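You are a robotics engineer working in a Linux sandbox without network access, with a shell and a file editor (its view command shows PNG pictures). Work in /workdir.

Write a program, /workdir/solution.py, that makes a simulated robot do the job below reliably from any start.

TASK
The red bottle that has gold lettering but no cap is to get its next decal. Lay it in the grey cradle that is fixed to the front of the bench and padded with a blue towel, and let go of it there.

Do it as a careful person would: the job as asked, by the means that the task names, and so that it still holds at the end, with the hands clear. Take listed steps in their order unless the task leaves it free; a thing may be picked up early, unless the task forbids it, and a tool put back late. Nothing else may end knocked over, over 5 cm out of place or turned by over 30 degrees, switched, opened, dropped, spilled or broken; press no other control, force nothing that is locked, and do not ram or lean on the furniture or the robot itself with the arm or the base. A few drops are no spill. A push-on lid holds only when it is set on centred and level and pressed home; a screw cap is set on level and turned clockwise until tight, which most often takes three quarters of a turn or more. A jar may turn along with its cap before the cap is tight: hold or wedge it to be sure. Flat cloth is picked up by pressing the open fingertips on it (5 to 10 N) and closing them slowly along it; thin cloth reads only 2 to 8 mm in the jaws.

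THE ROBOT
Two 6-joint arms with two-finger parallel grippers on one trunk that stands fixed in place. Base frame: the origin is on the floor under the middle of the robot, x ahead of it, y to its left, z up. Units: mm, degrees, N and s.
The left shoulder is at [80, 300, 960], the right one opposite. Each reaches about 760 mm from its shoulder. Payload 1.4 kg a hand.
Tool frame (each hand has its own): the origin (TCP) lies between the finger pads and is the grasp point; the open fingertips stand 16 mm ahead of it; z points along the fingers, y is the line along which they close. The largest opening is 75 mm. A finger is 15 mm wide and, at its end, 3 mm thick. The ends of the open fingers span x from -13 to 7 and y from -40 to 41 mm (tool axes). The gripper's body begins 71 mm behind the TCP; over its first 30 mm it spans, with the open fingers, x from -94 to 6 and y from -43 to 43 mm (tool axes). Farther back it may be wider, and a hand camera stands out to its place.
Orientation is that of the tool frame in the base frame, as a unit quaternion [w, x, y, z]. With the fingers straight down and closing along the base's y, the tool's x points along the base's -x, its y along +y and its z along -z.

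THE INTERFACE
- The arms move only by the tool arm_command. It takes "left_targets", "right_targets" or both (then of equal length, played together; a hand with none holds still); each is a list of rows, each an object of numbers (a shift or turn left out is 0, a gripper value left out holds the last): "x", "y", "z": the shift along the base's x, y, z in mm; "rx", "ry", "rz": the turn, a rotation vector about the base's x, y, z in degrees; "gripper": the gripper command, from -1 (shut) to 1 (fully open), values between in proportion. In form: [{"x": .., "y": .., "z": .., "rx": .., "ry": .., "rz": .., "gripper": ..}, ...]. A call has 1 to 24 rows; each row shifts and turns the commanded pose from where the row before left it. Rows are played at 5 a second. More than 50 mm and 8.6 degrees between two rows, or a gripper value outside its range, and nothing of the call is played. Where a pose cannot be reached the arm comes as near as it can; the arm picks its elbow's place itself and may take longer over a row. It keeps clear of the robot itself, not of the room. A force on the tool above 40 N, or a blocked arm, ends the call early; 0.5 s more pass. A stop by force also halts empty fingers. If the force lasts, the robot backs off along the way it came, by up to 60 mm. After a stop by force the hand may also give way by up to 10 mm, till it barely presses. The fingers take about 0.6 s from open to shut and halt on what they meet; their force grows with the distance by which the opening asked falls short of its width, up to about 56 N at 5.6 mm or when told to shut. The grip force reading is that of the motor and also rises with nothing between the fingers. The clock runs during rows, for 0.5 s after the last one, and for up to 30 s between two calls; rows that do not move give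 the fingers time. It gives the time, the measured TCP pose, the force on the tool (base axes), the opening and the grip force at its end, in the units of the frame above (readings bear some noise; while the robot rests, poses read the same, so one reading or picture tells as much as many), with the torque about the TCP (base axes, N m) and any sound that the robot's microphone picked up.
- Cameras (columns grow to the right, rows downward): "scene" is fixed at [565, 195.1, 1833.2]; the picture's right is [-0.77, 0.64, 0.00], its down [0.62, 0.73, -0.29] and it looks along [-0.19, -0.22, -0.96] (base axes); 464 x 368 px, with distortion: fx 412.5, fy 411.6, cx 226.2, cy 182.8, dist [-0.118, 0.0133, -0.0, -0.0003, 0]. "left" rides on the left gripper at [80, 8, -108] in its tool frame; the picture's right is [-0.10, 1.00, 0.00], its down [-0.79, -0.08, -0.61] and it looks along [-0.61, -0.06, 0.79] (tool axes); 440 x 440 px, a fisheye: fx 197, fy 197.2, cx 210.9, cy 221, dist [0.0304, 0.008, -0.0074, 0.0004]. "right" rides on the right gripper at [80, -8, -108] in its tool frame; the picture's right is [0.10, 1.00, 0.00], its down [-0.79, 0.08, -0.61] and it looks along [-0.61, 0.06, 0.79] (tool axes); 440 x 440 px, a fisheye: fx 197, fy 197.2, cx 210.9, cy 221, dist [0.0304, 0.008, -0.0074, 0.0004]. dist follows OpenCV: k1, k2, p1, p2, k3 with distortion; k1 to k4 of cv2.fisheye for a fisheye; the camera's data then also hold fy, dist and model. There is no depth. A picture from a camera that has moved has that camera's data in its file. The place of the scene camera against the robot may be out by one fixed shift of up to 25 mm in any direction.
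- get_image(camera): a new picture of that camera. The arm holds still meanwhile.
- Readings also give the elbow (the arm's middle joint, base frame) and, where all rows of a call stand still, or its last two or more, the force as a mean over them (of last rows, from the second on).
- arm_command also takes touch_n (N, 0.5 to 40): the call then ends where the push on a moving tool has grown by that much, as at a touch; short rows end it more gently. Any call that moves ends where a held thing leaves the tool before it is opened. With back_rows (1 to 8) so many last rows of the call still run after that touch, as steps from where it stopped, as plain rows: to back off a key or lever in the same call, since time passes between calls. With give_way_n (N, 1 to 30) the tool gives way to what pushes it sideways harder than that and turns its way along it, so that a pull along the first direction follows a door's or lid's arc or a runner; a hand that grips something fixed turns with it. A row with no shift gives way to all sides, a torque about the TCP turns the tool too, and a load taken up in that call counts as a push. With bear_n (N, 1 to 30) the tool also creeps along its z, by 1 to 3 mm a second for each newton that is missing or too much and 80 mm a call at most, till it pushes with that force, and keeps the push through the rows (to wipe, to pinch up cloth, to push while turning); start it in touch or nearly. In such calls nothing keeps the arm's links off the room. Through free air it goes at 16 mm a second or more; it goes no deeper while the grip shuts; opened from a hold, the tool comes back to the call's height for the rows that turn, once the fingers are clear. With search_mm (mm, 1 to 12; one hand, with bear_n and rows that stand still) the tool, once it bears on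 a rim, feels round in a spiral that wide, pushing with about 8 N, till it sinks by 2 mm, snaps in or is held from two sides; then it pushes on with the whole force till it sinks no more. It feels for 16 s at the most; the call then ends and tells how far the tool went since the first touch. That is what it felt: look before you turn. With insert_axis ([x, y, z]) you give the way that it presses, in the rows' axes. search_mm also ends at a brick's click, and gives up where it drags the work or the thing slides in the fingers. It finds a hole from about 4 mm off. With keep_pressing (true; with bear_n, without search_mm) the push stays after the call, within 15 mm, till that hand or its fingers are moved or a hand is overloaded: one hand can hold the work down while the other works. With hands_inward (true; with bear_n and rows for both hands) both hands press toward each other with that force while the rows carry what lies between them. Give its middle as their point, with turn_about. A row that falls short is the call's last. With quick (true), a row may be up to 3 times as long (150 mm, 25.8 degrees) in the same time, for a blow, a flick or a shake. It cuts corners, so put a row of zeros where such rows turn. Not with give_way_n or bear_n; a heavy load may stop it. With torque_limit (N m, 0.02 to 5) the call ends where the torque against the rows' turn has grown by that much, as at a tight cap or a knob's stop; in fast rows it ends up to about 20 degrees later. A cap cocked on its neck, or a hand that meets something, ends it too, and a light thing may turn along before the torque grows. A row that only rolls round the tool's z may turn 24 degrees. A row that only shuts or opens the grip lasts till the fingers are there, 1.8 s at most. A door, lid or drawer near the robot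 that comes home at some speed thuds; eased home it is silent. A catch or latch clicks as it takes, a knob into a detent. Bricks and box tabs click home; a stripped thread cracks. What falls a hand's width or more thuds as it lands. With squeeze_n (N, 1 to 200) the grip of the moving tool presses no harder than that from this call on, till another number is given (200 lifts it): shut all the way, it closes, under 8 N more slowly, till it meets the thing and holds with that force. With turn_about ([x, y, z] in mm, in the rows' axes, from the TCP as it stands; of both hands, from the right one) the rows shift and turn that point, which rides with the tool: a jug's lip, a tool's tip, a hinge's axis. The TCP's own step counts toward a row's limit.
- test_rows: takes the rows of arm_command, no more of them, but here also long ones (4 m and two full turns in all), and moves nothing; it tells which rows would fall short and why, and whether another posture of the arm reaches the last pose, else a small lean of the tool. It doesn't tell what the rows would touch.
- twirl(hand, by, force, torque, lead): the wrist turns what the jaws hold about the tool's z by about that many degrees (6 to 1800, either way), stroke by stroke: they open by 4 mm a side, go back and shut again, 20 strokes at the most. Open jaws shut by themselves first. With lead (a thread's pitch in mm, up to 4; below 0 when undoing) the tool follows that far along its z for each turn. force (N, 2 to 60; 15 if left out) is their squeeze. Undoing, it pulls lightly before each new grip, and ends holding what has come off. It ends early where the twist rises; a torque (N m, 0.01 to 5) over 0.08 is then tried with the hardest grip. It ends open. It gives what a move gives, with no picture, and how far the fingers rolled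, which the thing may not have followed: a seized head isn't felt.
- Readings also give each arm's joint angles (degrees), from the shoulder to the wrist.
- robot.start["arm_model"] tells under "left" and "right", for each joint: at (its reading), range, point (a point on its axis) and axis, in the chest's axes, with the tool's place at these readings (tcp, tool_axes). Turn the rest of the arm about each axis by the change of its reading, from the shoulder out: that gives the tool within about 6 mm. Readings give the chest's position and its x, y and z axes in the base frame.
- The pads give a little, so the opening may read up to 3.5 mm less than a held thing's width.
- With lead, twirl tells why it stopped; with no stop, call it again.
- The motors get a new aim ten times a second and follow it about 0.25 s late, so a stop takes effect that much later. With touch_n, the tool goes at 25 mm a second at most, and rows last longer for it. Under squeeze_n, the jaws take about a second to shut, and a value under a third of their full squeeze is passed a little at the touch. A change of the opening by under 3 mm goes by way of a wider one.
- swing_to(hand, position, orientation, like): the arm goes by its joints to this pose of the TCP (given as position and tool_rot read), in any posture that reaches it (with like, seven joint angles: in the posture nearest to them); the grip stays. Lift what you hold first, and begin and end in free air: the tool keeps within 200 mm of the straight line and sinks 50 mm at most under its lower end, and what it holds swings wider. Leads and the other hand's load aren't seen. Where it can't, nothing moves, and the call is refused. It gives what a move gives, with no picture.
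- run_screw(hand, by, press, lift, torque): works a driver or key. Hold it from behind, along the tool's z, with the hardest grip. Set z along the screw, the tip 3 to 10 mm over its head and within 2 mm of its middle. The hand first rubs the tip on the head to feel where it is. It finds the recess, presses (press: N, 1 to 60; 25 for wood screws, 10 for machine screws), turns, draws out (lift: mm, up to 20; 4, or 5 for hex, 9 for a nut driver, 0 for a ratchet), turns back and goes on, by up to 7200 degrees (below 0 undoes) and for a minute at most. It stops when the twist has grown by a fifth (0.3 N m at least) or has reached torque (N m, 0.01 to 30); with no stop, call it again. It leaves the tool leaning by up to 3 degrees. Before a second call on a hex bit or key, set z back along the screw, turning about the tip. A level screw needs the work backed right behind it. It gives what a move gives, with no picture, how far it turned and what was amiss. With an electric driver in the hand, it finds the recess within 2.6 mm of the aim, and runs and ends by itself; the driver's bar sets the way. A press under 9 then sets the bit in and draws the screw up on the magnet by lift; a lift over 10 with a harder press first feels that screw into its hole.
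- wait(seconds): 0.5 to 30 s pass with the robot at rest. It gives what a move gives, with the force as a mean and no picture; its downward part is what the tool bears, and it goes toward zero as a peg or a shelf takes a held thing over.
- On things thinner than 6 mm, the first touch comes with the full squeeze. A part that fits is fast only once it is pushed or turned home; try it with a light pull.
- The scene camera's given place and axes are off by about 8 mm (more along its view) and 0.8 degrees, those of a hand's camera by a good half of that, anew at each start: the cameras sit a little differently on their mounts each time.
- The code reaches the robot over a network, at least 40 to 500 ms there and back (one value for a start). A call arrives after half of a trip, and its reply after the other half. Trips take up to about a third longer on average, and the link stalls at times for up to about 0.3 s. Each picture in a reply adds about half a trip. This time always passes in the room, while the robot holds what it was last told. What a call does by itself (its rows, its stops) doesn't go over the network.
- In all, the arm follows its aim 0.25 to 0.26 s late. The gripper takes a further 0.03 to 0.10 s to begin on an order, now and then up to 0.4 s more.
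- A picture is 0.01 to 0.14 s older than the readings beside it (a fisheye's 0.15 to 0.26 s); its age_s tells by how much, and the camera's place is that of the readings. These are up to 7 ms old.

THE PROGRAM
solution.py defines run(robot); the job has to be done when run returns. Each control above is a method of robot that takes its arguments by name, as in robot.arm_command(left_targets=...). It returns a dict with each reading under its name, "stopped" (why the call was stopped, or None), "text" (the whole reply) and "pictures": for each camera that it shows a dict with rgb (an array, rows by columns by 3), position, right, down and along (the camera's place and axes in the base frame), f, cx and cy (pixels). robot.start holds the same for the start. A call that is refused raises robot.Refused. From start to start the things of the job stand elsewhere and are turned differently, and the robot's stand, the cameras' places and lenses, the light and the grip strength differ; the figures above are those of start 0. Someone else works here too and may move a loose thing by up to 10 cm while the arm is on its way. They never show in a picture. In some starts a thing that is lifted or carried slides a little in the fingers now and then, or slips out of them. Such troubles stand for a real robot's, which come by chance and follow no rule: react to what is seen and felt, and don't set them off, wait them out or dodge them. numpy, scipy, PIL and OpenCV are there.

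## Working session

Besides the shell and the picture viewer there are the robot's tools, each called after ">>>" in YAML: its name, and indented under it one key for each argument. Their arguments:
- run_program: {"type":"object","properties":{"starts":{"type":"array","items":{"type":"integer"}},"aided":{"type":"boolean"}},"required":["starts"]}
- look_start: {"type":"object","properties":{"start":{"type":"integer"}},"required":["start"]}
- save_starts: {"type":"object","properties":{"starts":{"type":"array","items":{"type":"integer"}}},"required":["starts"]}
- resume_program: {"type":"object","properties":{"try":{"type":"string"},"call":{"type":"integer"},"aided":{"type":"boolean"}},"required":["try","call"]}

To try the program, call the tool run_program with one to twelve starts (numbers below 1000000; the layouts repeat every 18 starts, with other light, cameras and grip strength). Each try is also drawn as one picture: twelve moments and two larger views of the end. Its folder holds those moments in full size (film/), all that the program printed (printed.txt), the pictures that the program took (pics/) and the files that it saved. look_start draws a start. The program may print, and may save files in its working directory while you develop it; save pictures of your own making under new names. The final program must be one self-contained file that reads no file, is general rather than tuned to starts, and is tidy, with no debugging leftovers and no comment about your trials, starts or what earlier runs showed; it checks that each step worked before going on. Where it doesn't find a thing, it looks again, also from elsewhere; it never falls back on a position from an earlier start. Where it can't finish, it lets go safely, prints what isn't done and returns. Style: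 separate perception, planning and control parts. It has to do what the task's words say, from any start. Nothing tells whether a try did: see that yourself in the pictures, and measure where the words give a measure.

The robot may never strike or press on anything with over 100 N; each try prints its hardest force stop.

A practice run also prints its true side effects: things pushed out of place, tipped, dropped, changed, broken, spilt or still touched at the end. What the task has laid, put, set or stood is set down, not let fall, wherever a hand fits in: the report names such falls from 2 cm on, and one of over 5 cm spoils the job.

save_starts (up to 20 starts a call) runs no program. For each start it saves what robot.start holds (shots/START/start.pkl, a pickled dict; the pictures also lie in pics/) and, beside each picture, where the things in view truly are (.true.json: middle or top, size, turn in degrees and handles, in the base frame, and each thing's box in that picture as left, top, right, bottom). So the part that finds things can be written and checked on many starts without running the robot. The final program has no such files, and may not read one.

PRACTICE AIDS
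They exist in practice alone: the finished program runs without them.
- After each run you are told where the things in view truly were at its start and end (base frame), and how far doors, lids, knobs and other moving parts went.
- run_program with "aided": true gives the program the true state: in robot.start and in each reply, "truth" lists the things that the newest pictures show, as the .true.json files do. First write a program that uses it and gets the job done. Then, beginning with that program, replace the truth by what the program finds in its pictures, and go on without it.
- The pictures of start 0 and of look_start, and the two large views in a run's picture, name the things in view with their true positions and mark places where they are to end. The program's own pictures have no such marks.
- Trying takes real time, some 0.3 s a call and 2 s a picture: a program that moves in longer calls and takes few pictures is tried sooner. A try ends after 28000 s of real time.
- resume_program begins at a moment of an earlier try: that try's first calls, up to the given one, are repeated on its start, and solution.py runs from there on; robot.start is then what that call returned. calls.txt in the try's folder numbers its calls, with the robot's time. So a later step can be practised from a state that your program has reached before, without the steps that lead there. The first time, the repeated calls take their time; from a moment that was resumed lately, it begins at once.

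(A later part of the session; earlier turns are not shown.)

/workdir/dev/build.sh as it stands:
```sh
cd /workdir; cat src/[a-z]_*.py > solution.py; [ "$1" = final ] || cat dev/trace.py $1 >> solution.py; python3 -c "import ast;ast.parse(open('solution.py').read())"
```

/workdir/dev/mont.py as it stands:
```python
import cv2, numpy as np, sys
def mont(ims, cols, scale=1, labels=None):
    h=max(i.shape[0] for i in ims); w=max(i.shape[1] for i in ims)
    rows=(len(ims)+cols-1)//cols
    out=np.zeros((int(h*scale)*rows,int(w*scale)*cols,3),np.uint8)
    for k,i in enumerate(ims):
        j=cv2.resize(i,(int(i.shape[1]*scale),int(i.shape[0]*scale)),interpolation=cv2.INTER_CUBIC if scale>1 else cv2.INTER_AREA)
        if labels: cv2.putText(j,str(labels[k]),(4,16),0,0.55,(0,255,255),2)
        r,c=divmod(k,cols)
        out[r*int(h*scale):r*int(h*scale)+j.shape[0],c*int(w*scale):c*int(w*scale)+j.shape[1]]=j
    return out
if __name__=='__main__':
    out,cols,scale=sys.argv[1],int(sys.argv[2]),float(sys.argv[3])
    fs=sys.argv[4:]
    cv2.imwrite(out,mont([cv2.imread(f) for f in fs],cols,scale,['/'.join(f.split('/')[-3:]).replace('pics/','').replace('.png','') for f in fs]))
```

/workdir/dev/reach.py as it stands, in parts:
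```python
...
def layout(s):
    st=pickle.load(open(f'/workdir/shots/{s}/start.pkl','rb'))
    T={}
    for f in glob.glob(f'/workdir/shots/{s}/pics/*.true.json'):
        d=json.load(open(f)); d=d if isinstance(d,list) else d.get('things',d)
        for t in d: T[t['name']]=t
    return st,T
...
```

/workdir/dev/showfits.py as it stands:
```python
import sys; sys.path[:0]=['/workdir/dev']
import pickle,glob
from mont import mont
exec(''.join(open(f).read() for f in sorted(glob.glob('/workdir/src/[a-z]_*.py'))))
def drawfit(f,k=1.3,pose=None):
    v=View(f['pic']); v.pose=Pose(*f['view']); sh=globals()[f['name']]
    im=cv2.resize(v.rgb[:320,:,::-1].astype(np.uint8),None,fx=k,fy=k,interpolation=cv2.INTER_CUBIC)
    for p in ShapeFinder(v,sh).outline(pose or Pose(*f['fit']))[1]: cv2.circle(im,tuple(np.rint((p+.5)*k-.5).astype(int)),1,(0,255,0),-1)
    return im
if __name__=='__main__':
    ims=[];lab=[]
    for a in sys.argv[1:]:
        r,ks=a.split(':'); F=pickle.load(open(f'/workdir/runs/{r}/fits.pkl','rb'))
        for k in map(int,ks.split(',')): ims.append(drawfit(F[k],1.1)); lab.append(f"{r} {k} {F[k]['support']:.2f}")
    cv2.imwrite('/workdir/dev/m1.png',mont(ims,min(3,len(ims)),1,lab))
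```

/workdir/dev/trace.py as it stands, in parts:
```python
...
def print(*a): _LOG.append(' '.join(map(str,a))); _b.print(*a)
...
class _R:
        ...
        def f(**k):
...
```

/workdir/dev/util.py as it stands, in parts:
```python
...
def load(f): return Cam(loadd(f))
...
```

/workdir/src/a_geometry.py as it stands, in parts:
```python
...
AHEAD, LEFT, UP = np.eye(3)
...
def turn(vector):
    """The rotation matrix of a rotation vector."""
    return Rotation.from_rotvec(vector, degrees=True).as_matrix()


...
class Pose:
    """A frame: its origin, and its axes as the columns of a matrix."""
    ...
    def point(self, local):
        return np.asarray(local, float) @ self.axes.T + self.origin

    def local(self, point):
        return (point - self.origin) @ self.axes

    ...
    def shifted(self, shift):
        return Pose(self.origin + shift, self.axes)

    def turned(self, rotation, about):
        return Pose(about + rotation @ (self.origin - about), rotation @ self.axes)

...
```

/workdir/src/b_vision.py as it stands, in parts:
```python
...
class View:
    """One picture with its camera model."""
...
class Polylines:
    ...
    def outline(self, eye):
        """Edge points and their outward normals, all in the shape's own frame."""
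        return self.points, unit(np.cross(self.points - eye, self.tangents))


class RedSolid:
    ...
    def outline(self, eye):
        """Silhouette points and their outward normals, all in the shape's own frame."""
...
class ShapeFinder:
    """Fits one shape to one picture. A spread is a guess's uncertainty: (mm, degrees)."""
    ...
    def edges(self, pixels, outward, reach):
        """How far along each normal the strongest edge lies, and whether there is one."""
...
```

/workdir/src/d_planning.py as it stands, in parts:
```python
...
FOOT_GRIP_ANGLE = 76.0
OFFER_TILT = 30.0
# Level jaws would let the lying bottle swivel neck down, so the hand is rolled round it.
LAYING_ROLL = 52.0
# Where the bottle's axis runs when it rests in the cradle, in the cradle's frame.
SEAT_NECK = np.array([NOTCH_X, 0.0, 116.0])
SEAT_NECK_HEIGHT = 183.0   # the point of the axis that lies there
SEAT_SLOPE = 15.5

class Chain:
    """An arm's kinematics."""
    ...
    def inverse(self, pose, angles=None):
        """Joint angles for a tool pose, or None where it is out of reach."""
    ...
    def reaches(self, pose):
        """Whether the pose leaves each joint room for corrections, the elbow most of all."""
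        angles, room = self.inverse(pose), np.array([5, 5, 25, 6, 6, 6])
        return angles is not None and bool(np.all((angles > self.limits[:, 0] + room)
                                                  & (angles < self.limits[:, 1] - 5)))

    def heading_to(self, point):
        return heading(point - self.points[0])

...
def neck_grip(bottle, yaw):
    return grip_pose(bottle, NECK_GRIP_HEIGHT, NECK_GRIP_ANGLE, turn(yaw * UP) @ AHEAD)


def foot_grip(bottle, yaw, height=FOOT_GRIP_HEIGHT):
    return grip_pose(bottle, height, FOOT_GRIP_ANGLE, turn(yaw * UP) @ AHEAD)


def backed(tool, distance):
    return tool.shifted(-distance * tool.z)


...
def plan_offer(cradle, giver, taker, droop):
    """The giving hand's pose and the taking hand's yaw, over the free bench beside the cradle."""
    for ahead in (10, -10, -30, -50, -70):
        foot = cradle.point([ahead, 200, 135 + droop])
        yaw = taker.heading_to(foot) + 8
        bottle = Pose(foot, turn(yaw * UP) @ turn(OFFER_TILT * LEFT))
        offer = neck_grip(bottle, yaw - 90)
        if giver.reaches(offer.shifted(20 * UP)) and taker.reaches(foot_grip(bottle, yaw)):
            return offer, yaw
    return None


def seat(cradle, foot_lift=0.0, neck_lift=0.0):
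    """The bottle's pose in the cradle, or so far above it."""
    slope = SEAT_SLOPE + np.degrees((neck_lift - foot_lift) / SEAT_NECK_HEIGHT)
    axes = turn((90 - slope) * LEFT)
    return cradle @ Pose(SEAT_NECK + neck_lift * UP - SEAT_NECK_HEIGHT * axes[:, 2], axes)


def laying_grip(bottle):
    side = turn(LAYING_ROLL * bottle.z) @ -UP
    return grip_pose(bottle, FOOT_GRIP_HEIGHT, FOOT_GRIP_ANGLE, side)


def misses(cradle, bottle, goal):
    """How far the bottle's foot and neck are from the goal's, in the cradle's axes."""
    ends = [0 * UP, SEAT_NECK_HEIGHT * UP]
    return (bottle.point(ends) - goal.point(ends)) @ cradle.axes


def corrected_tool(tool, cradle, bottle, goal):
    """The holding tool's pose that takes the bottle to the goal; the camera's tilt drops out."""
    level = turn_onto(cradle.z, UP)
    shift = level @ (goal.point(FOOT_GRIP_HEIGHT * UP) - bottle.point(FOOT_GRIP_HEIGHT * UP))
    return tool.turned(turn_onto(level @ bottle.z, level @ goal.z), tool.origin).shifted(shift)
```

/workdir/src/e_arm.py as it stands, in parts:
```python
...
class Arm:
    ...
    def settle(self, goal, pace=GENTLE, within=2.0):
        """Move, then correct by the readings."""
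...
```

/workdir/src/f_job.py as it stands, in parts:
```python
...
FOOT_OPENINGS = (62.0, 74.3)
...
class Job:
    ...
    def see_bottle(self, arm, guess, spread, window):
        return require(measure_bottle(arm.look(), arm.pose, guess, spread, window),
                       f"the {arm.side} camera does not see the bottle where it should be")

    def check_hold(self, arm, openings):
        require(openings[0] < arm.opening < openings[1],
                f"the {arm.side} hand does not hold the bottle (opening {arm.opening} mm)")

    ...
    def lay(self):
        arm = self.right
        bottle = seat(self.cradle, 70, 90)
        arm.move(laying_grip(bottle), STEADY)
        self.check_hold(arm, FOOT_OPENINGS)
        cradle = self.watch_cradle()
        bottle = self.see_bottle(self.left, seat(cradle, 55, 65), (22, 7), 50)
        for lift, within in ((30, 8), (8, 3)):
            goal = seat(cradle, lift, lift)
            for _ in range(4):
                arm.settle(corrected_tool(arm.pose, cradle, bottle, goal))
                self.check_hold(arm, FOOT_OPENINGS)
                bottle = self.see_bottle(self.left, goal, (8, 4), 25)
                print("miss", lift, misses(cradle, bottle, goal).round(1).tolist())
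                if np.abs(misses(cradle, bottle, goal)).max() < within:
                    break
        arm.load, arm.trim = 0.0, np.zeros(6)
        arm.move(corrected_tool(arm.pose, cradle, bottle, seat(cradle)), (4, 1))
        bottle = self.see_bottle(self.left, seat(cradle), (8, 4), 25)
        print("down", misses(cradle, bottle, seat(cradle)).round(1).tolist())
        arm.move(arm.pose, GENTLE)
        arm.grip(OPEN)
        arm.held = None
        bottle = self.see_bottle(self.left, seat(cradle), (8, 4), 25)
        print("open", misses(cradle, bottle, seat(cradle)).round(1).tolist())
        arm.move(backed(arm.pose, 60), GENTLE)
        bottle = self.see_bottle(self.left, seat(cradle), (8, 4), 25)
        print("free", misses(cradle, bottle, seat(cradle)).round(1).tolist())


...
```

```bash
cd /workdir && cat > dev/e5.py <<'E'
from reach import *
st,T=layout(0); L,R=Chain(st,'left'),Chain(st,'right')
for top in [(425,-106),(425,-56),(475,-106),(525,-6),(575,-56),(600,-30),(400,-130)]:
  cr=Pose(np.array([*top,880.]),np.eye(3)); print(top)
  for tilt,h,side,ahead in ((15,175,200,10),(15,175,200,-30),(15,175,230,-10),(12,185,200,-10)):
    foot=cr.point([ahead,side,h+25]); yaw=R.heading_to(foot)+8
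    b=Pose(foot,turn(yaw*UP)@turn(tilt*LEFT)); o=neck_grip(b,yaw-90); g=foot_grip(b,yaw)
    cam=[cr.local(backed(foot_grip(b,yaw,hh),d).point([80,-8,-108]))-25*UP for hh,d in ((25,95),(5,42),(2,0))]
    print('  ',tilt,h,side,ahead,L.reaches(o.shifted(20*UP)),L.inverse(o),R.reaches(g),R.inverse(g),*cam)
E
cd dev && python3 e5.py
```

```text
(425, -106)
   15 175 200 10 True [11.6  3.3 62.9 42.4 62.7  6.9] True [ 43.2  10.9 106.  -25.8  78.8  -0.2] [-98.6  34.4 122.7] [-70.8  73.3 102.5] [-46.8 106.8  98.8]
   15 175 200 -30 True [14.7 -6.7 72.8 41.6 68.8  9.1] True [ 46.2   5.2 112.5 -26.7  78.6  -0.2] [-129.2   28.6  122.7] [-103.6   69.   102.5] [-81.5 103.8  98.8]
   15 175 230 -10 True [ 7.7 -3.8 69.9 42.5 62.5  6.8] True [ 46.9  12.8 103.7 -25.4  78.9  -0.2] [-107.9   57.8  122.7] [-82.6  98.4 102.5] [-60.8 133.4  98.8]
   12 185 200 -10 True [15.8 -0.7 63.2 45.3 69.1  6. ] True [ 44.5   7.3 110.7 -30.   78.6   0.4] [-112.4   34.   122.4] [-85.1  74.4 104.7] [-62.  108.7 103.2]
(425, -56)
   15 175 200 10 True [ 3.2  0.4 65.6 43.5 58.   5.1] True [ 46.9  18.8  95.9 -23.7  79.1  -0.2] [-88.6  28.3 122.7] [-63.2  68.7 102.5] [-41.2 103.6  98.8]
   15 175 200 -30 True [ 4.9 -9.6 74.8 43.3 62.6  6.9] True [ 49.9  13.5 102.8 -25.3  78.9  -0.2] [-119.    23.1  122.7] [-95.8  64.9 102.5] [-75.8 100.9  98.8]
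   15 175 230 -10 True [-1.9 -5.5 70.9 44.4 56.4  4.4] True [ 50.3  21.2  92.7 -22.8  79.1  -0.2] [-98.4  52.8 122.7] [-75.4  94.7 102.5] [-55.5 130.8  98.8]
   12 185 200 -10 True [ 6.8 -3.8 65.9 46.5 63.7  4.1] True [ 48.2  15.3 101.  -28.3  78.9   0.4] [-102.4   28.2  122.4] [-77.6  70.2 104.7] [-56.5 105.8 103.2]
(475, -106)
   15 175 200 10 False [ 9.  18.9 42.7 48.1 56.9  4.6] True [ 39.9  18.4  96.4 -23.8  79.1  -0.2] [-108.8   41.5  122.7] [-78.6  78.6 102.5] [-52.6 110.5  98.8]
   15 175 200 -30 True [11.   6.  59.8 43.  61.5  6.4] True [ 42.5  12.3 104.2 -25.5  78.9  -0.2] [-140.8   35.8  122.7] [-112.5   74.4  102.5] [-88.1 107.6  98.8]
   15 175 230 -10 True [ 5.4  9.8 55.  45.  56.8  4.6] True [ 43.4  19.9  94.4 -23.3  79.1  -0.2] [-118.9   64.6  122.7] [-91.1 103.4 102.5] [-67.  136.9  98.8]
   12 185 200 -10 True [12.1 13.3 46.6 48.9 62.   3.4] True [ 41.1  14.6 101.9 -28.5  78.9   0.4] [-123.1   41.1  122.4] [-93.2  79.7 104.7] [-67.8 112.3 103.2]
(525, -6)
   15 175 200 10 False None True [43.8 44.4 56.3 -9.7 79.6 -0.2] [-99.5  35.  122.7] [-71.5  73.7 102.5] [-47.3 107.1  98.8]
   15 175 200 -30 False [-5.8 17.8 43.5 50.9 48.5  0.6] True [ 46.2  36.7  69.3 -15.   79.5  -0.2] [-132.2   30.3  122.7] [-105.9   70.3  102.5] [-83.2 104.7  98.8]
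   15 175 230 -10 False [-9.9 28.3 26.1 59.  45.1 -1.4] True [46.7 47.4 51.1 -7.5 79.7 -0.2] [-111.    59.6  122.7] [-85.   99.7 102.5] [-62.5 134.3  98.8]
   12 185 200 -10 False None True [ 44.9  39.2  65.6 -16.9  79.5   0.4] [-114.2   35.1  122.4] [-86.5  75.3 104.7] [-63.  109.3 103.2]
(575, -56)
   15 175 200 10 False None True [37.9 45.2 55.  -9.1 79.7 -0.2] [-115.9   47.1  122.7] [-84.   82.8 102.5] [-56.6 113.5  98.8]
   15 175 200 -30 False None True [ 40.   36.5  69.6 -15.1  79.5  -0.2] [-149.8   42.3  122.7] [-119.3   79.1  102.5] [-93.1 110.9  98.8]
   15 175 230 -10 False None True [40.9 46.9 52.  -7.8 79.7 -0.2] [-127.8   70.8  122.7] [-97.8 108.  102.5] [-72.  140.2  98.8]
   12 185 200 -10 False None True [ 38.8  39.4  65.2 -16.7  79.5   0.4] [-131.    47.   122.4] [-99.1  84.  104.7] [-72.2 115.4 103.2]
(600, -30)
   15 175 200 10 False None False [38.3 65.2 17.3  8.5 79.8 -0.2] [-115.1   46.5  122.7] [-83.4  82.3 102.5] [-56.1 113.1  98.8]
   15 175 200 -30 False None True [40.3 47.2 51.4 -7.6 79.7 -0.2] [-149.3   41.9  122.7] [-118.9   78.9  102.5] [-92.8 110.7  98.8]
   15 175 230 -10 False None False None [-127.4   70.5  122.7] [-97.5 107.8 102.5] [-71.8 140.   98.8]
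   12 185 200 -10 False None True [39.2 51.3 44.6 -7.9 79.7  0.4] [-130.3   46.5  122.4] [-98.7  83.6 104.7] [-71.8 115.1 103.2]
(400, -130)
   15 175 200 10 True [17.4 -1.1 67.6 41.1 68.4  9. ] True [ 43.1   3.5 114.3 -26.8  78.5  -0.2] [-98.1  34.1 122.7] [-70.4  73.  102.5] [-46.6 106.6  98.8]
   15 175 200 -30 True [ 21.9 -10.2  75.9  41.3  76.   11.5] True [ 46.2  -2.2 120.1 -26.9  78.2  -0.2] [-128.    27.9  122.7] [-102.6   68.4  102.5] [-80.8 103.4  98.8]
   15 175 230 -10 True [14.1 -8.3 74.1 41.8 69.   9.2] True [ 47.    5.5 112.2 -26.7  78.6  -0.2] [-106.6   57.1  122.7] [-81.6  97.9 102.5] [-60.1 133.   98.8]
   12 185 200 -10 True [22.5 -4.3 66.9 44.6 75.8  8.2] True [ 44.5  -0.1 118.6 -30.6  78.2   0.4] [-111.6   33.5  122.4] [-84.5  74.1 104.7] [-61.5 108.5 103.2]
```

```bash
cd /workdir && cat > dev/e5.py <<'E'
from reach import *
st,T=layout(0); L,R=Chain(st,'left'),Chain(st,'right')
for top in [(425,-106),(525,-6),(575,-56),(600,-30)]:
  cr=Pose(np.array([*top,880.]),np.eye(3)); print(top)
  for tilt,h,side,ahead in ((15,165,215,10),(15,165,215,-30),(15,165,215,-70),(15,165,215,-90)):
   for ang in (90,70):
    foot=cr.point([ahead,side,h+25]); yaw=R.heading_to(foot)+8
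    b=Pose(foot,turn(yaw*UP)@turn(tilt*LEFT)); o=neck_grip(b,yaw-ang); g=foot_grip(b,yaw)
    print('  ',tilt,h,side,ahead,ang,L.reaches(o.shifted(20*UP)),L.inverse(o),R.reaches(g),R.inverse(g))
E
cd dev && python3 e5.py
```

```text
(425, -106)
   15 165 215 10 90 True [ 9.2  0.6 68.4 39.8 61.5  6.4] True [ 44.4  13.7 104.9 -27.5  78.9  -0.2]
   15 165 215 10 70 True [18.2  1.5 63.  46.9 88.2 14.5] True [ 44.4  13.7 104.9 -27.5  78.9  -0.2]
   15 165 215 -30 90 True [11.9 -9.2 77.6 39.5 67.1  8.5] True [ 47.3   8.2 111.5 -28.7  78.7  -0.2]
   15 165 215 -30 70 True [22.7 -7.  70.9 47.6 95.3 17.3] True [ 47.3   8.2 111.5 -28.7  78.7  -0.2]
   15 165 215 -70 90 True [ 16.2 -18.1  84.   41.1  74.5  11. ] True [ 50.6   3.1 117.2 -29.2  78.4  -0.2]
   15 165 215 -70 70 True [ 29.1 -14.1  76.   50.2 104.6  21. ] True [ 50.6   3.1 117.2 -29.2  78.4  -0.2]
   15 165 215 -90 90 True [ 19.2 -22.1  86.3  42.5  79.2  12.4] True [ 52.4   0.6 119.7 -29.3  78.3  -0.2]
   15 165 215 -90 70 True [ 33.3 -17.   77.5  52.4 110.2  23.5] True [ 52.4   0.6 119.7 -29.3  78.3  -0.2]
(525, -6)
   15 165 215 10 90 False None True [44.7 47.9 52.5 -9.3 79.7 -0.2]
   15 165 215 10 70 False [-1.5 29.4 23.5 59.9 69.4  6.8] True [44.7 47.9 52.5 -9.3 79.7 -0.2]
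   15 165 215 -30 90 True [-8.  15.2 49.8 47.6 47.2 -0.1] True [ 47.1  39.8  66.4 -15.2  79.6  -0.2]
   15 165 215 -30 70 True [-0.9 12.1 50.3 50.1 72.2  8. ] True [ 47.1  39.8  66.4 -15.2  79.6  -0.2]
   15 165 215 -70 90 True [-8.5  3.2 64.6 44.  49.3  1. ] True [ 49.6  33.3  76.9 -19.2  79.5  -0.2]
   15 165 215 -70 70 True [-0.1  1.1 63.1 47.9 75.5  9.4] True [ 49.6  33.3  76.9 -19.2  79.5  -0.2]
   15 165 215 -90 90 True [-8.7 -2.  70.  43.4 50.4  1.6] True [ 51.   30.5  81.4 -20.8  79.4  -0.2]
   15 165 215 -90 70 True [ 0.5 -3.7 67.8 47.8 77.4 10.2] True [ 51.   30.5  81.4 -20.8  79.4  -0.2]
(575, -56)
   15 165 215 10 90 False None True [38.9 48.3 51.8 -9.  79.7 -0.2]
   15 165 215 10 70 False None True [38.9 48.3 51.8 -9.  79.7 -0.2]
   15 165 215 -30 90 False None True [ 41.   39.3  67.2 -15.5  79.6  -0.2]
   15 165 215 -30 70 False None True [ 41.   39.3  67.2 -15.5  79.6  -0.2]
   15 165 215 -70 90 False [-0.7 19.5 44.3 47.6 50.7  1.7] True [ 43.3  32.1  78.8 -19.9  79.4  -0.2]
   15 165 215 -70 70 False [ 6.3 17.3 43.3 51.5 75.6  9.4] True [ 43.3  32.1  78.8 -19.9  79.4  -0.2]
   15 165 215 -90 90 True [-0.4 12.4 54.1 44.4 52.2  2.4] True [ 44.6  29.   83.7 -21.6  79.3  -0.2]
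   15 165 215 -90 70 True [ 7.1 10.9 52.  49.  77.6 10.2] True [ 44.6  29.   83.7 -21.6  79.3  -0.2]
(600, -30)
   15 165 215 10 90 False None False None
   15 165 215 10 70 False None False None
   15 165 215 -30 90 False None True [41.3 50.6 47.5 -7.1 79.7 -0.2]
   15 165 215 -30 70 False None True [41.3 50.6 47.5 -7.1 79.7 -0.2]
   15 165 215 -70 90 False [-4.4 32.4 22.7 57.6 47.3 -0.1] True [ 43.5  41.4  63.7 -14.1  79.6  -0.2]
   15 165 215 -70 70 False [ 1.9 27.  28.  57.6 71.6  7.7] True [ 43.5  41.4  63.7 -14.1  79.6  -0.2]
   15 165 215 -90 90 False [-4.4 20.8 42.  49.4 48.4  0.5] True [ 44.7  37.7  69.9 -16.6  79.5  -0.2]
   15 165 215 -90 70 False [ 2.3 17.8 42.6 52.  73.1  8.4] True [ 44.7  37.7  69.9 -16.6  79.5  -0.2]
```

```bash
cd /workdir && python3 - <<'E'
p='src/d_planning.py'; s=open(p).read()
s=s.replace("OFFER_TILT = 30.0","OFFER_TILT = 17.0")
s=s.replace("LAYING_ROLL = 52.0","CARRYING_ROLL = 78.0\nLAYING_ROLL = 55.0")
s=s.replace("for ahead in (10, -10, -30, -50, -70):","for ahead in range(30, -120, -10):")
s=s.replace("[ahead, 200, 135 + droop]","[ahead, 215, 155 + droop]")
s=s.replace("neck_grip(bottle, yaw - 90)","neck_grip(bottle, yaw - 78)")
s=s.replace("giver.reaches(offer.shifted(20 * UP))","giver.reaches(offer.shifted(10 * UP))")
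s=s.replace("turn(LAYING_ROLL * bottle.z)","turn(CARRYING_ROLL * bottle.z)")
open(p,'w').write(s)
p='src/f_job.py'; s=open(p).read()
a=s.index("        for lift, within in ((30, 8), (8, 3)):"); b=s.index("        arm.load, arm.trim = 0.0")
s=s[:a]+'''        for lifts, within, unroll in (((40, 30), 8, 0), ((28, 7), 3, 0), ((8, 3), 4, CARRYING_ROLL - LAYING_ROLL)):
            goal = seat(cradle, *lifts)
            for _ in range(4):
                tool = corrected_tool(arm.pose, cradle, bottle, goal)
                arm.settle(tool.turned(turn(-unroll * (tool @ arm.held).z), tool.origin))
                unroll = 0
                self.check_hold(arm, FOOT_OPENINGS)
                bottle = self.see_bottle(self.left, goal, (8, 4), 25)
                print("miss", lifts, misses(cradle, bottle, goal).round(1).tolist())
                if np.abs(misses(cradle, bottle, goal)).max() < within:
                    break
'''+s[b:]
s=s.replace("seat(self.cradle, 70, 90)","seat(self.cradle, 70, 75)")
open(p,'w').write(s)
E
sh dev/build.sh
```

```text
(no output)
```

>>> run_program:
  starts: [0]
  aided: true

```text
start 0: the program ran to its end; ended at 116 s after 64 calls; force stops 0; side effects: none; picture: runs/008_start0/film.png
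truly, at the start (base frame, mm): decorated bottle middle [582.0, 205.0, 982.0], turned -18.0 degrees; bottle cradle top [475.0, -106.0, 912.0], turned -90.0 degrees; gold stripe decal middle [391.0, -292.0, 880.0], its own corners [[391.0, -187.0, 880.0], [384.0, -398.0, 880.0], [391.0, -398.0, 880.0], [398.0, -187.0, 880.0]], 100% lying open; small rubber squeegee middle [427.0, -227.0, 883.0], turned -180.0 degrees; blue towel middle [405.0, -97.0, 914.0], its own corners [[453.0, -33.0, 905.0], [455.0, -162.0, 914.0], [452.0, -154.0, 923.0], [445.0, -25.0, 911.0]], 51% lying open; band decal sheet middle [566.0, -339.0, 923.0], its own corners [[449.0, -233.0, 922.0], [433.0, -422.0, 923.0], [682.0, -444.0, 923.0], [698.0, -255.0, 923.0]], 100% lying open; band decal sheet middle [566.0, -346.0, 922.0], its own corners [[444.0, -248.0, 922.0], [439.0, -438.0, 923.0], [688.0, -444.0, 923.0], [693.0, -254.0, 923.0]], 100% lying open; beige tub middle [578.0, -383.0, 899.0], turned -90.0 degrees; black tray middle [608.0, -356.0, 917.0], turned -90.0 degrees; large rubber squeegee middle [549.0, 99.0, 883.0], turned -76.0 degrees; bottle swab middle [556.0, 399.0, 886.0], turned 15.0 degrees; sponge middle [440.0, 600.0, 896.0]; wipe sachet middle [619.0, 456.0, 882.0]; drinking flask middle [575.0, 515.0, 989.0], turned -90.0 degrees; seal decal middle [648.0, -184.0, 936.0], its own corners [[625.0, -178.0, 937.0], [642.0, -207.0, 936.0], [671.0, -190.0, 937.0], [654.0, -161.0, 936.0]], 100% lying open; stripe decal sheet middle [675.0, -358.0, 922.0], its own corners [[589.0, -250.0, 922.0], [601.0, -475.0, 922.0], [761.0, -466.0, 922.0], [749.0, -242.0, 922.0]], 100% lying open
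truly, at the end (base frame, mm): decorated bottle middle [482.0, -106.0, 971.0], turned -72.0 degrees; bottle cradle top [475.0, -106.0, 912.0], turned -90.0 degrees; blue towel middle [405.0, -97.0, 914.0], its own corners [[454.0, -34.0, 905.0], [455.0, -162.0, 914.0], [452.0, -155.0, 923.0], [444.0, -25.0, 912.0]], 51% lying open; small rubber squeegee middle [427.0, -227.0, 883.0], turned -180.0 degrees; gold stripe decal middle [391.0, -292.0, 880.0], its own corners [[391.0, -187.0, 880.0], [384.0, -398.0, 880.0], [391.0, -398.0, 880.0], [398.0, -187.0, 880.0]], 100% lying open; large rubber squeegee middle [549.0, 99.0, 883.0], turned -76.0 degrees; band decal middle [647.0, -60.0, 936.0], its own corners [[627.0, 28.0, 937.0], [631.0, -148.0, 937.0], [667.0, -147.0, 937.0], [663.0, 28.0, 937.0]], 100% lying open; band decal sheet middle [566.0, -339.0, 923.0], its own corners [[449.0, -233.0, 922.0], [433.0, -422.0, 923.0], [682.0, -444.0, 923.0], [698.0, -255.0, 923.0]], 100% lying open; seal decal middle [648.0, -184.0, 936.0], its own corners [[625.0, -178.0, 937.0], [642.0, -207.0, 936.0], [671.0, -190.0, 937.0], [654.0, -161.0, 936.0]], 100% lying open; band decal sheet middle [566.0, -346.0, 922.0], its own corners [[444.0, -248.0, 922.0], [439.0, -438.0, 923.0], [688.0, -444.0, 923.0], [693.0, -254.0, 923.0]], 100% lying open; name decal middle [695.0, -10.0, 936.0], its own corners [[676.0, -54.0, 936.0], [708.0, -56.0, 937.0], [714.0, 34.0, 936.0], [682.0, 36.0, 936.0]], 100% lying open; seal decal middle [702.0, -105.0, 936.0], its own corners [[690.0, -84.0, 937.0], [681.0, -117.0, 937.0], [714.0, -126.0, 936.0], [723.0, -93.0, 936.0]], 100% lying open; black tray middle [608.0, -356.0, 917.0], turned -90.0 degrees; beige tub middle [578.0, -383.0,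 899.0], turned -90.0 degrees; pink tub middle [690.0, -177.0, 906.0], turned -101.0 degrees; white tray liner middle [728.0, -78.0, 937.0], its own corners [[584.0, 57.0, 945.0], [584.0, -213.0, 946.0], [873.0, -213.0, 936.0], [873.0, 57.0, 936.0]], 100% lying open
[array([574., 182., 880.])]
gold 0.031398315
miss (40, 30) [[7.0, -3.0, 4.2], [8.2, 10.0, -4.2]]
miss (40, 30) [[-4.6, -2.9, -2.9], [-5.6, -3.8, 1.4]]
miss (28, 7) [[0.7, 1.1, 0.1], [0.0, 7.6, 3.2]]
miss (28, 7) [[0.8, -1.9, -1.2], [0.7, -0.3, -0.9]]
miss (8, 3) [[1.5, -2.1, 1.3], [1.8, -1.5, 0.3]]
down [[-0.8, -1.6, -5.5], [-2.0, -8.0, -1.8]]
open [[-0.9, 1.2, -8.9], [-3.0, -7.5, -2.4]]
free [[-1.1, -1.3, -9.6], [-3.7, -6.0, -1.4]]
```

```bash
cd /workdir && tail -n +26 runs/008_start0/trace.txt
```

```text
[18] 32.9 l to [ 582.  204. 1161.] err [-0.8  1.2  3.4  0.1 -0.1  0.1] F [-6.1, 1.2, -10.7] w 26.1 56.3 load 1.0
[19] 36.0 l to [ 536.  133. 1239.] err [-0.8  0.8  6.9  0.  -1.   0.1] F [-5.4, 1.3, -9.4] w 26.1 55.7 load 1.0
[20]  pic left TRUE [510.0, 112.0, 1146.0] rel [ 35. 218. 266.] tilt 21 yaw -37.0
   fit#6 BOTTLE 0.74 d [ 1.7 -1.8  0.1 -0.7 -0.4  0.3] c [ 518.8  113.7 1159.8] tilt 16.6 | h 192.1 off [ 0.5 -0.3 -1.5] alpha 107.6 side 0.4
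[21] 40.1 r to [ 444.   23. 1090.] err [ 0.2  0.5 -1.8 -0.1  0.5  0. ] F [-4.5, -3.5, -0.8] w 75.0 0.0 load 0.0
[22]  pic right TRUE [511.0, 112.0, 1146.0] rel [ 36. 218. 266.] tilt 21 yaw -37.0
   fit#7 BOTTLE 0.61 d [-14.   -4.8  -6.3  -3.2   4.8  -0.6] c [ 513.2  113.9 1150.2] tilt 22.1 | h 2.3 off [26.5  7.2 76.8] alpha 70.8 side -1.5
[23] 43.5 r to [ 462.   55. 1066.] err [ 0.2  0.4  1.9  0.1 -0.2  0.1] F [-3.5, -2.3, -1.3] w 75.0 0.1 load 0.0
[24] 45.2 r to [ 462.   55. 1066.] err [-0.  -1.  -1.5 -0.2  0.2 -0.3] F [2.0, 1.0, 2.1] w 75.0 0.0 load 0.0
[25]  pic right TRUE [511.0, 112.0, 1146.0] rel [ 36. 218. 266.] tilt 21 yaw -37.0
   fit#8 BOTTLE 0.74 d [-0.9 -0.7  0.4 -0.7  1.  -0.1] c [ 514.1  114.3 1149.8] tilt 23.3 | h -7.6 off [10.2  1.  38.2] alpha 75.1 side -0.2
[26] 48.5 r to [ 488.   85. 1058.] err [-0.5  0.   0.6 -0.2 -0.   0. ] F [-1.9, -3.6, -0.8] w 75.0 0.1 load 0.0
[27]  pic right TRUE [511.0, 112.0, 1146.0] rel [ 36. 218. 266.] tilt 21 yaw -37.0
   fit#9 BOTTLE 0.59 d [-0.2  0.5 -0.7 -0.  -0.3  0.1] c [ 513.4  114.8 1149.2] tilt 23.2 | h 3.0 off [0.2 0.  1. ] alpha 76.3 side 0.1
[28] 51.8 r to [ 496.   95. 1088.] err [ 0.2 -0.4 -0.3  0.1 -0.1  0. ] F [-3.9, -3.9, -2.7] w 75.0 0.1 load 0.0
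[29]  pic right TRUE [511.0, 112.0, 1147.0] rel [ 36. 218. 267.] tilt 21 yaw -37.0
   fit#10 BOTTLE 0.59 d [-0.6 -1.3  0.7 -0.5  0.6 -0. ] c [ 513.8  114.4 1149.4] tilt 23.9 | h 34.5 off [-0.3 -0.  -1. ] alpha 75.1 side -0.2
[30] grip right_targets -1.0 -> 26.0 71.0
[31] 56.6 r to [ 496.   95. 1087.] err [ 0.6 -0.5  1.4  0.  -0.1 -0.2] F [3.4, 2.6, 0.3] w 71.0 55.9 load 0.5
[32] 58.5 l to [ 535.  134. 1247.] err [ 0.   0.6  0.1 -0.  -0.2  0. ] F [-2.0, -0.5, -5.3] w 26.0 56.2 load 0.5
[33] 60.6 r to [ 496.   95. 1087.] err [ 0.7 -0.4  2.6  0.3 -0.4 -0.2] F [0.0, 0.0, -1.4] w 71.0 55.3 load 1.0
[34] 62.5 l to [ 535.  134. 1247.] err [-0.4 -1.3 -0.6  0.2  0.2 -0.1] F [-7.7, 1.6, -9.7] w 26.1 55.8 load 0.0
[35] grip left_targets 1.0 -> 75.1 71.0
[36] 66.8 l to [ 465.  182. 1276.] err [ 0.4  0.4  0.5  0.  -0.2  0.3] F [5.7, -2.1, 7.0] w 75.1 0.0 load 0.0
[37] 71.3 r to [ 415. -125. 1028.] err [-2.3 -0.3 -3.3 -0.1  0.8 -0.1] F [-1.5, 0.8, 0.1] w 70.3 52.7 load 1.0
[38] 74.2 l to [ 454.   -5. 1085.] err [ 1.6 -0.2  5.8 -0.3 -0.6 -0. ] F [-5.8, 4.1, -4.5] w 75.1 0.2 load 0.0
[39]  pic left TRUE [480.0, -119.0, 1042.0] rel [  5. -13. 162.] tilt 76 yaw -24.0
   fit#11 CRADLE 0.80 d [24.1  8.5 16.7  0.9 -5.4 -0.8] 
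[40]  pic left TRUE [480.0, -119.0, 1042.0] rel [  5. -13. 162.] tilt 76 yaw -24.0
   fit#12 BOTTLE 0.48 d [-13.5 -16.6  12.2   1.8   5.5  -3.7] in cradle [  1.1 -24.  159.4] tilt 76.9 hd -4.3
[41] 78.4 r to [ 420. -107.  994.] err [-1.3 -0.1 -0.6 -0.2  0.5  0.2] F [-4.0, 0.0, 0.1] w 70.3 52.0 load 1.0
[42]  pic left TRUE [486.0, -97.0, 1009.0] rel [ 11.   9. 129.] tilt 77 yaw -26.0
   fit#13 BOTTLE 0.48 d [ 6.6 -3.2  4.8 -1.2  2.6  3.9] in cradle [ 16.1   4.2 128.1] tilt 80.3 hd 4.2
miss (40, 30) [[7.0, -3.0, 4.2], [8.2, 10.0, -4.2]]
[43] 81.3 r to [ 412. -106.  991.] err [-2.3 -0.1 -3.6  0.1  1.   0.2] F [4.7, -0.5, -0.1] w 70.3 52.3 load 1.0
[44] 83.2 r to [ 412. -106.  991.] err [ 0.7 -0.3  1.1 -0.2 -0.4 -0.2] F [-1.2, 0.2, -1.6] w 70.3 52.6 load 1.0
[45]  pic left TRUE [480.0, -102.0, 1011.0] rel [  5.   4. 131.] tilt 74 yaw -24.0
   fit#14 BOTTLE 0.52 d [-4.3 -2.8 -3.4  0.1 -1.4 -0.3] in cradle [  3.2  -3.4 128.2] tilt 76.2 hd -0.3
miss (40, 30) [[-4.6, -2.9, -2.9], [-5.6, -3.8, 1.4]]
[46] 86.2 r to [ 416. -103.  980.] err [-0.5  0.7  3.3  0.1 -0.6  0.1] F [-3.4, -0.5, 1.0] w 70.3 52.7 load 1.0
[47] 88.0 r to [ 416. -103.  980.] err [ 0.1 -0.6  0.5 -0.  -0.2 -0.1] F [-1.0, 0.1, -0.3] w 70.3 52.6 load 1.0
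[48]  pic left TRUE [483.0, -98.0, 994.0] rel [  8.   8. 114.] tilt 79 yaw -31.0
   fit#15 BOTTLE 0.54 d [ 0.7  1.1  0.2 -0.5 -1.   2. ] in cradle [  7.8   4.8 112.3] tilt 80.1 hd 2.1
miss (28, 7) [[0.7, 1.1, 0.1], [0.0, 7.6, 3.2]]
[49] 90.6 r to [ 415. -106.  979.] err [-0.6 -1.3 -2.  -0.3 -0.4  0.1] F [3.0, 0.2, -0.3] w 70.3 53.1 load 1.0
[50] 92.3 r to [ 415. -106.  979.] err [-0.2  0.6 -0.3  0.   0.4 -0.1] F [-2.5, -1.2, -0.4] w 70.3 52.3 load 1.0
[51]  pic left TRUE [484.0, -104.0, 991.0] rel [  9.   2. 111.] tilt 80 yaw -36.0
   fit#16 BOTTLE 0.54 d [ 0.8 -1.9 -1.2 -0.2 -0.1  0.5] in cradle [  8.2  -1.  109.4] tilt 81.0 hd 0.5
miss (28, 7) [[0.8, -1.9, -1.2], [0.7, -0.3, -0.9]]
[52] 96.4 r to [ 417. -104.  964.] err [ 1.9  1.3  5.7  0.9 -0.6  0.2] F [0.2, -1.4, -1.0] w 70.3 52.4 load 1.0
[53] 98.3 r to [ 417. -104.  964.] err [ 1.8 -0.3  1.4  0.1 -1.2  0.2] F [2.2, -0.2, -0.1] w 70.3 52.3 load 1.0
[54] 100.0 r to [ 417. -104.  964.] err [ 1.8 -0.3  2.5 -0.1 -0.6  0. ] F [-3.7, -2.0, -0.9] w 70.3 52.6 load 1.0
[55] 101.8 r to [ 417. -104.  964.] err [ 1.5  0.1  2.   0.  -0.7 -0.1] F [0.6, 0.6, -0.6] w 70.3 52.5 load 1.0
[56] 103.4 r to [ 417. -104.  964.] err [ 1.5  0.   2.   0.  -0.7 -0.1] F [2.1, -0.8, 1.2] w 70.3 52.5 load 1.0
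[57]  pic left TRUE [486.0, -105.0, 982.0] rel [ 11.   1. 102.] tilt 76 yaw -66.0
   fit#17 BOTTLE 0.54 d [ 1.4 -2.1  1.4 -0.1  0.3  0.2] in cradle [ 10.5  -1.7 100.2] tilt 76.4 hd 0.2
miss (8, 3) [[1.5, -2.1, 1.3], [1.8, -1.5, 0.3]]
[58] 107.6 r to [ 418. -102.  958.] err [-1.4 -3.5 -6.6 -0.7  0.3 -0.5] F [-0.3, -0.7, 1.3] w 70.4 52.2 load 0.0
[59]  pic left TRUE [484.0, -109.0, 972.0] rel [ 9. -3. 92.] tilt 73 yaw -64.0
   fit#18 BOTTLE 0.41 d [-0.3 -1.5 -5.6  0.7 -1.2 -1.9] in cradle [ 8.  -5.2 90.9] tilt 73.3 hd -2.1
down [[-0.8, -1.6, -5.5], [-2.0, -8.0, -1.8]]
[60] 110.2 r to [ 416. -106.  951.] err [ 0.1 -0.9 -0.2 -0.1 -0.1 -0.1] F [0.4, 0.2, -0.4] w 70.4 52.4 load 0.0
[61] grip right_targets 1.0 -> 75.1 74.8
[62]  pic left TRUE [483.0, -107.0, 971.0] rel [ 8. -1. 91.] tilt 73 yaw -69.0
   fit#19 BOTTLE 0.48 d [-0.   1.4 -8.9  0.9 -2.1 -2.6] in cradle [ 7.4 -3.6 89.1] tilt 72.4 hd -2.9
open [[-0.9, 1.2, -8.9], [-3.0, -7.5, -2.4]]
[63] 115.4 r to [ 389. -152.  979.] err [-0.1 -1.4  0.3 -0.  -0.1 -0.3] F [2.3, 0.9, -0.4] w 74.9 0.0 load 0.0
[64]  pic left TRUE [482.0, -106.0, 971.0] rel [ 7.  0. 91.] tilt 73 yaw -72.0
   fit#20 BOTTLE 0.52 d [-0.2 -1.2 -9.7  0.5 -2.7 -1.4] in cradle [ 6.9 -4.  89.3] tilt 71.8 hd -1.6
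free [[-1.1, -1.3, -9.6], [-3.7, -6.0, -1.4]]
```

View /workdir/runs/008_start0/film.png

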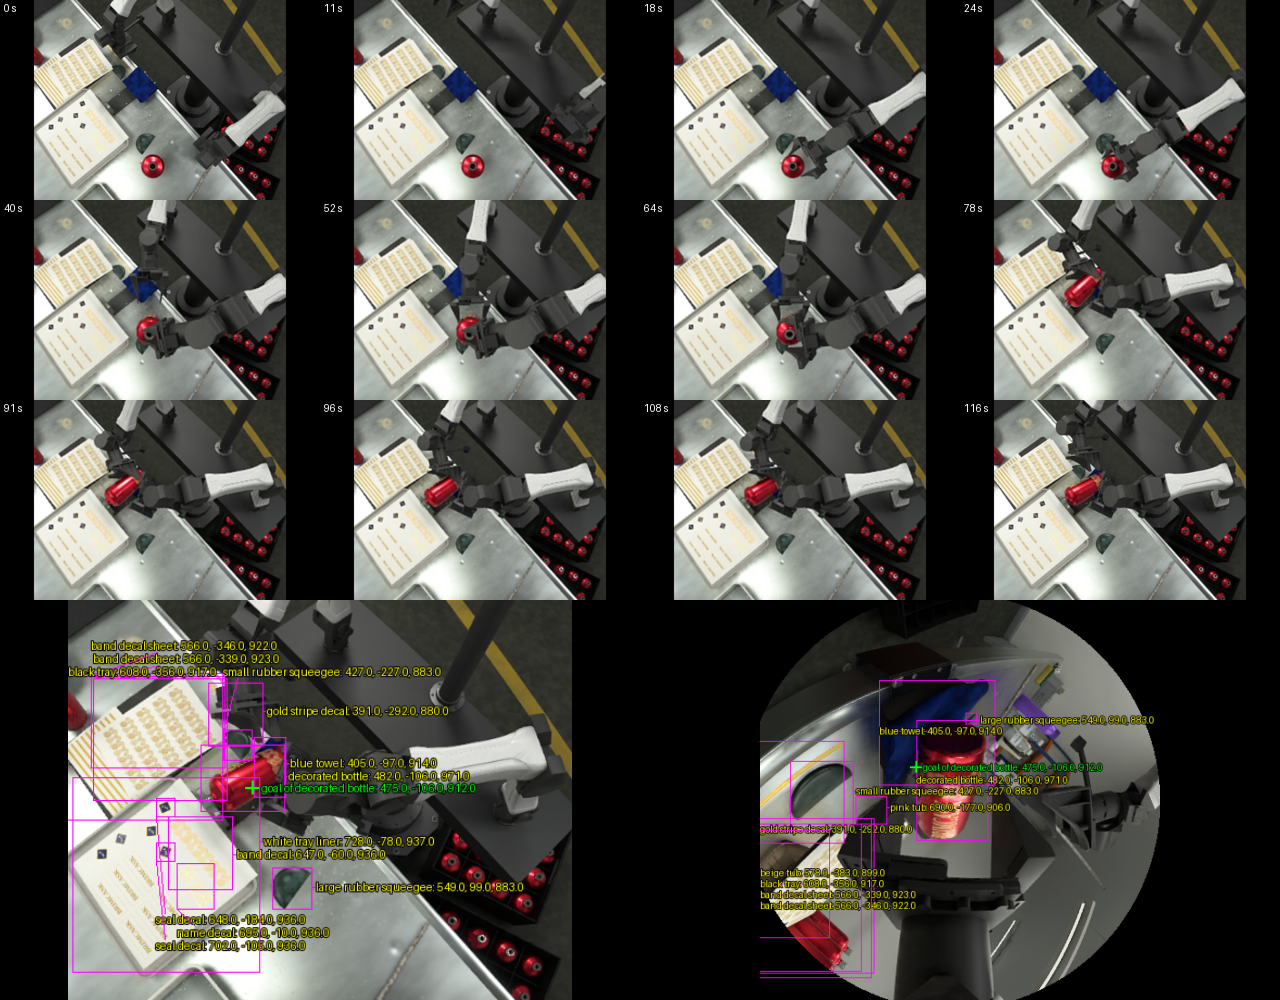

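```bash
cd /workdir
cat > dev/zoomfit.py <<'E'
from showfits import *
def zoom(f,k=3,box=(50,20,300,250),pose=None):
    v=View(f['pic']); v.pose=Pose(*f['view']); sh=globals()[f['name']]
    x0,y0,x1,y1=box
    im=cv2.resize(v.rgb[y0:y1,x0:x1,::-1].astype(np.uint8),None,fx=k,fy=k,interpolation=cv2.INTER_CUBIC)
    sf=ShapeFinder(v,sh); _,px,n=sf.outline(pose or Pose(*f['fit'])); m,ok=sf.edges(px,n,2)
    for p,a,b in zip(px,m,ok): cv2.circle(im,tuple(np.rint((p-[x0,y0]+.5)*k-.5).astype(int)),1,(255,255,0) if not b else (0,255,0) if abs(a)<.8 else (0,255,255),-1)
    return im
if __name__=='__main__':
    ims=[];lab=[]
    for a in sys.argv[1:]:
        r,ks=a.split(':'); F=pickle.load(open(f'/workdir/runs/{r}/fits.pkl','rb'))
        for k in map(int,ks.split(',')): ims.append(zoom(F[k],2.6)); lab.append(f"{r} {k} {F[k]['support']:.2f}")
    cv2.imwrite('/workdir/dev/m1.png',mont(ims,min(2,len(ims)),1,lab))
E
cd dev && python3 zoomfit.py 008_start0:10,12,16,20
```

```text
(no output)
```

View /workdir/dev/m1.png

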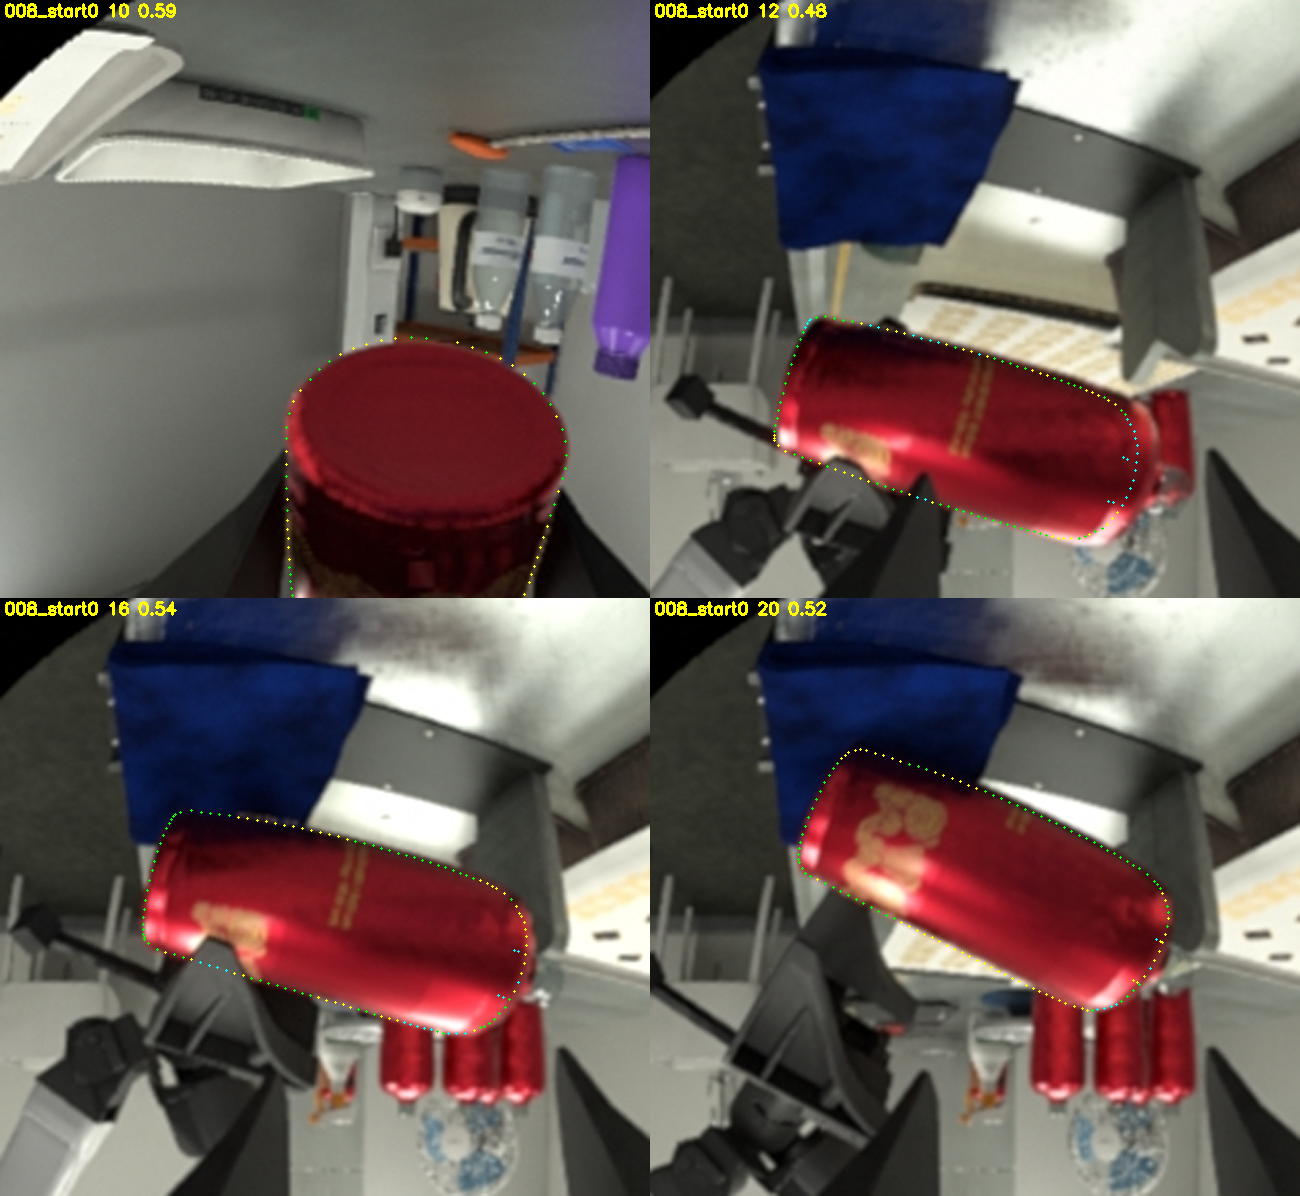

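```bash
cd /workdir && python3 - <<'E'
p='src/d_planning.py'; s=open(p).read()
s=s.replace("0.0, 116.0])","0.0, 115.0])").replace("SEAT_SLOPE = 15.5","SEAT_SLOPE = 17.5")
open(p,'w').write(s)
p='src/f_job.py'; s=open(p).read()
s=s.replace("(((40, 30), 8, 0), ((28, 7), 3, 0), ((8, 3), 4,","(((48, 30), 10, 0), ((35, 8), 5, 0), ((14, 4), 6,")
s=s.replace("seat(self.cradle, 70, 75)","seat(self.cradle, 75, 72)").replace("seat(cradle, 55, 65)","seat(cradle, 65, 60)")
open(p,'w').write(s)
E
sh dev/build.sh
```

```text
(no output)
```

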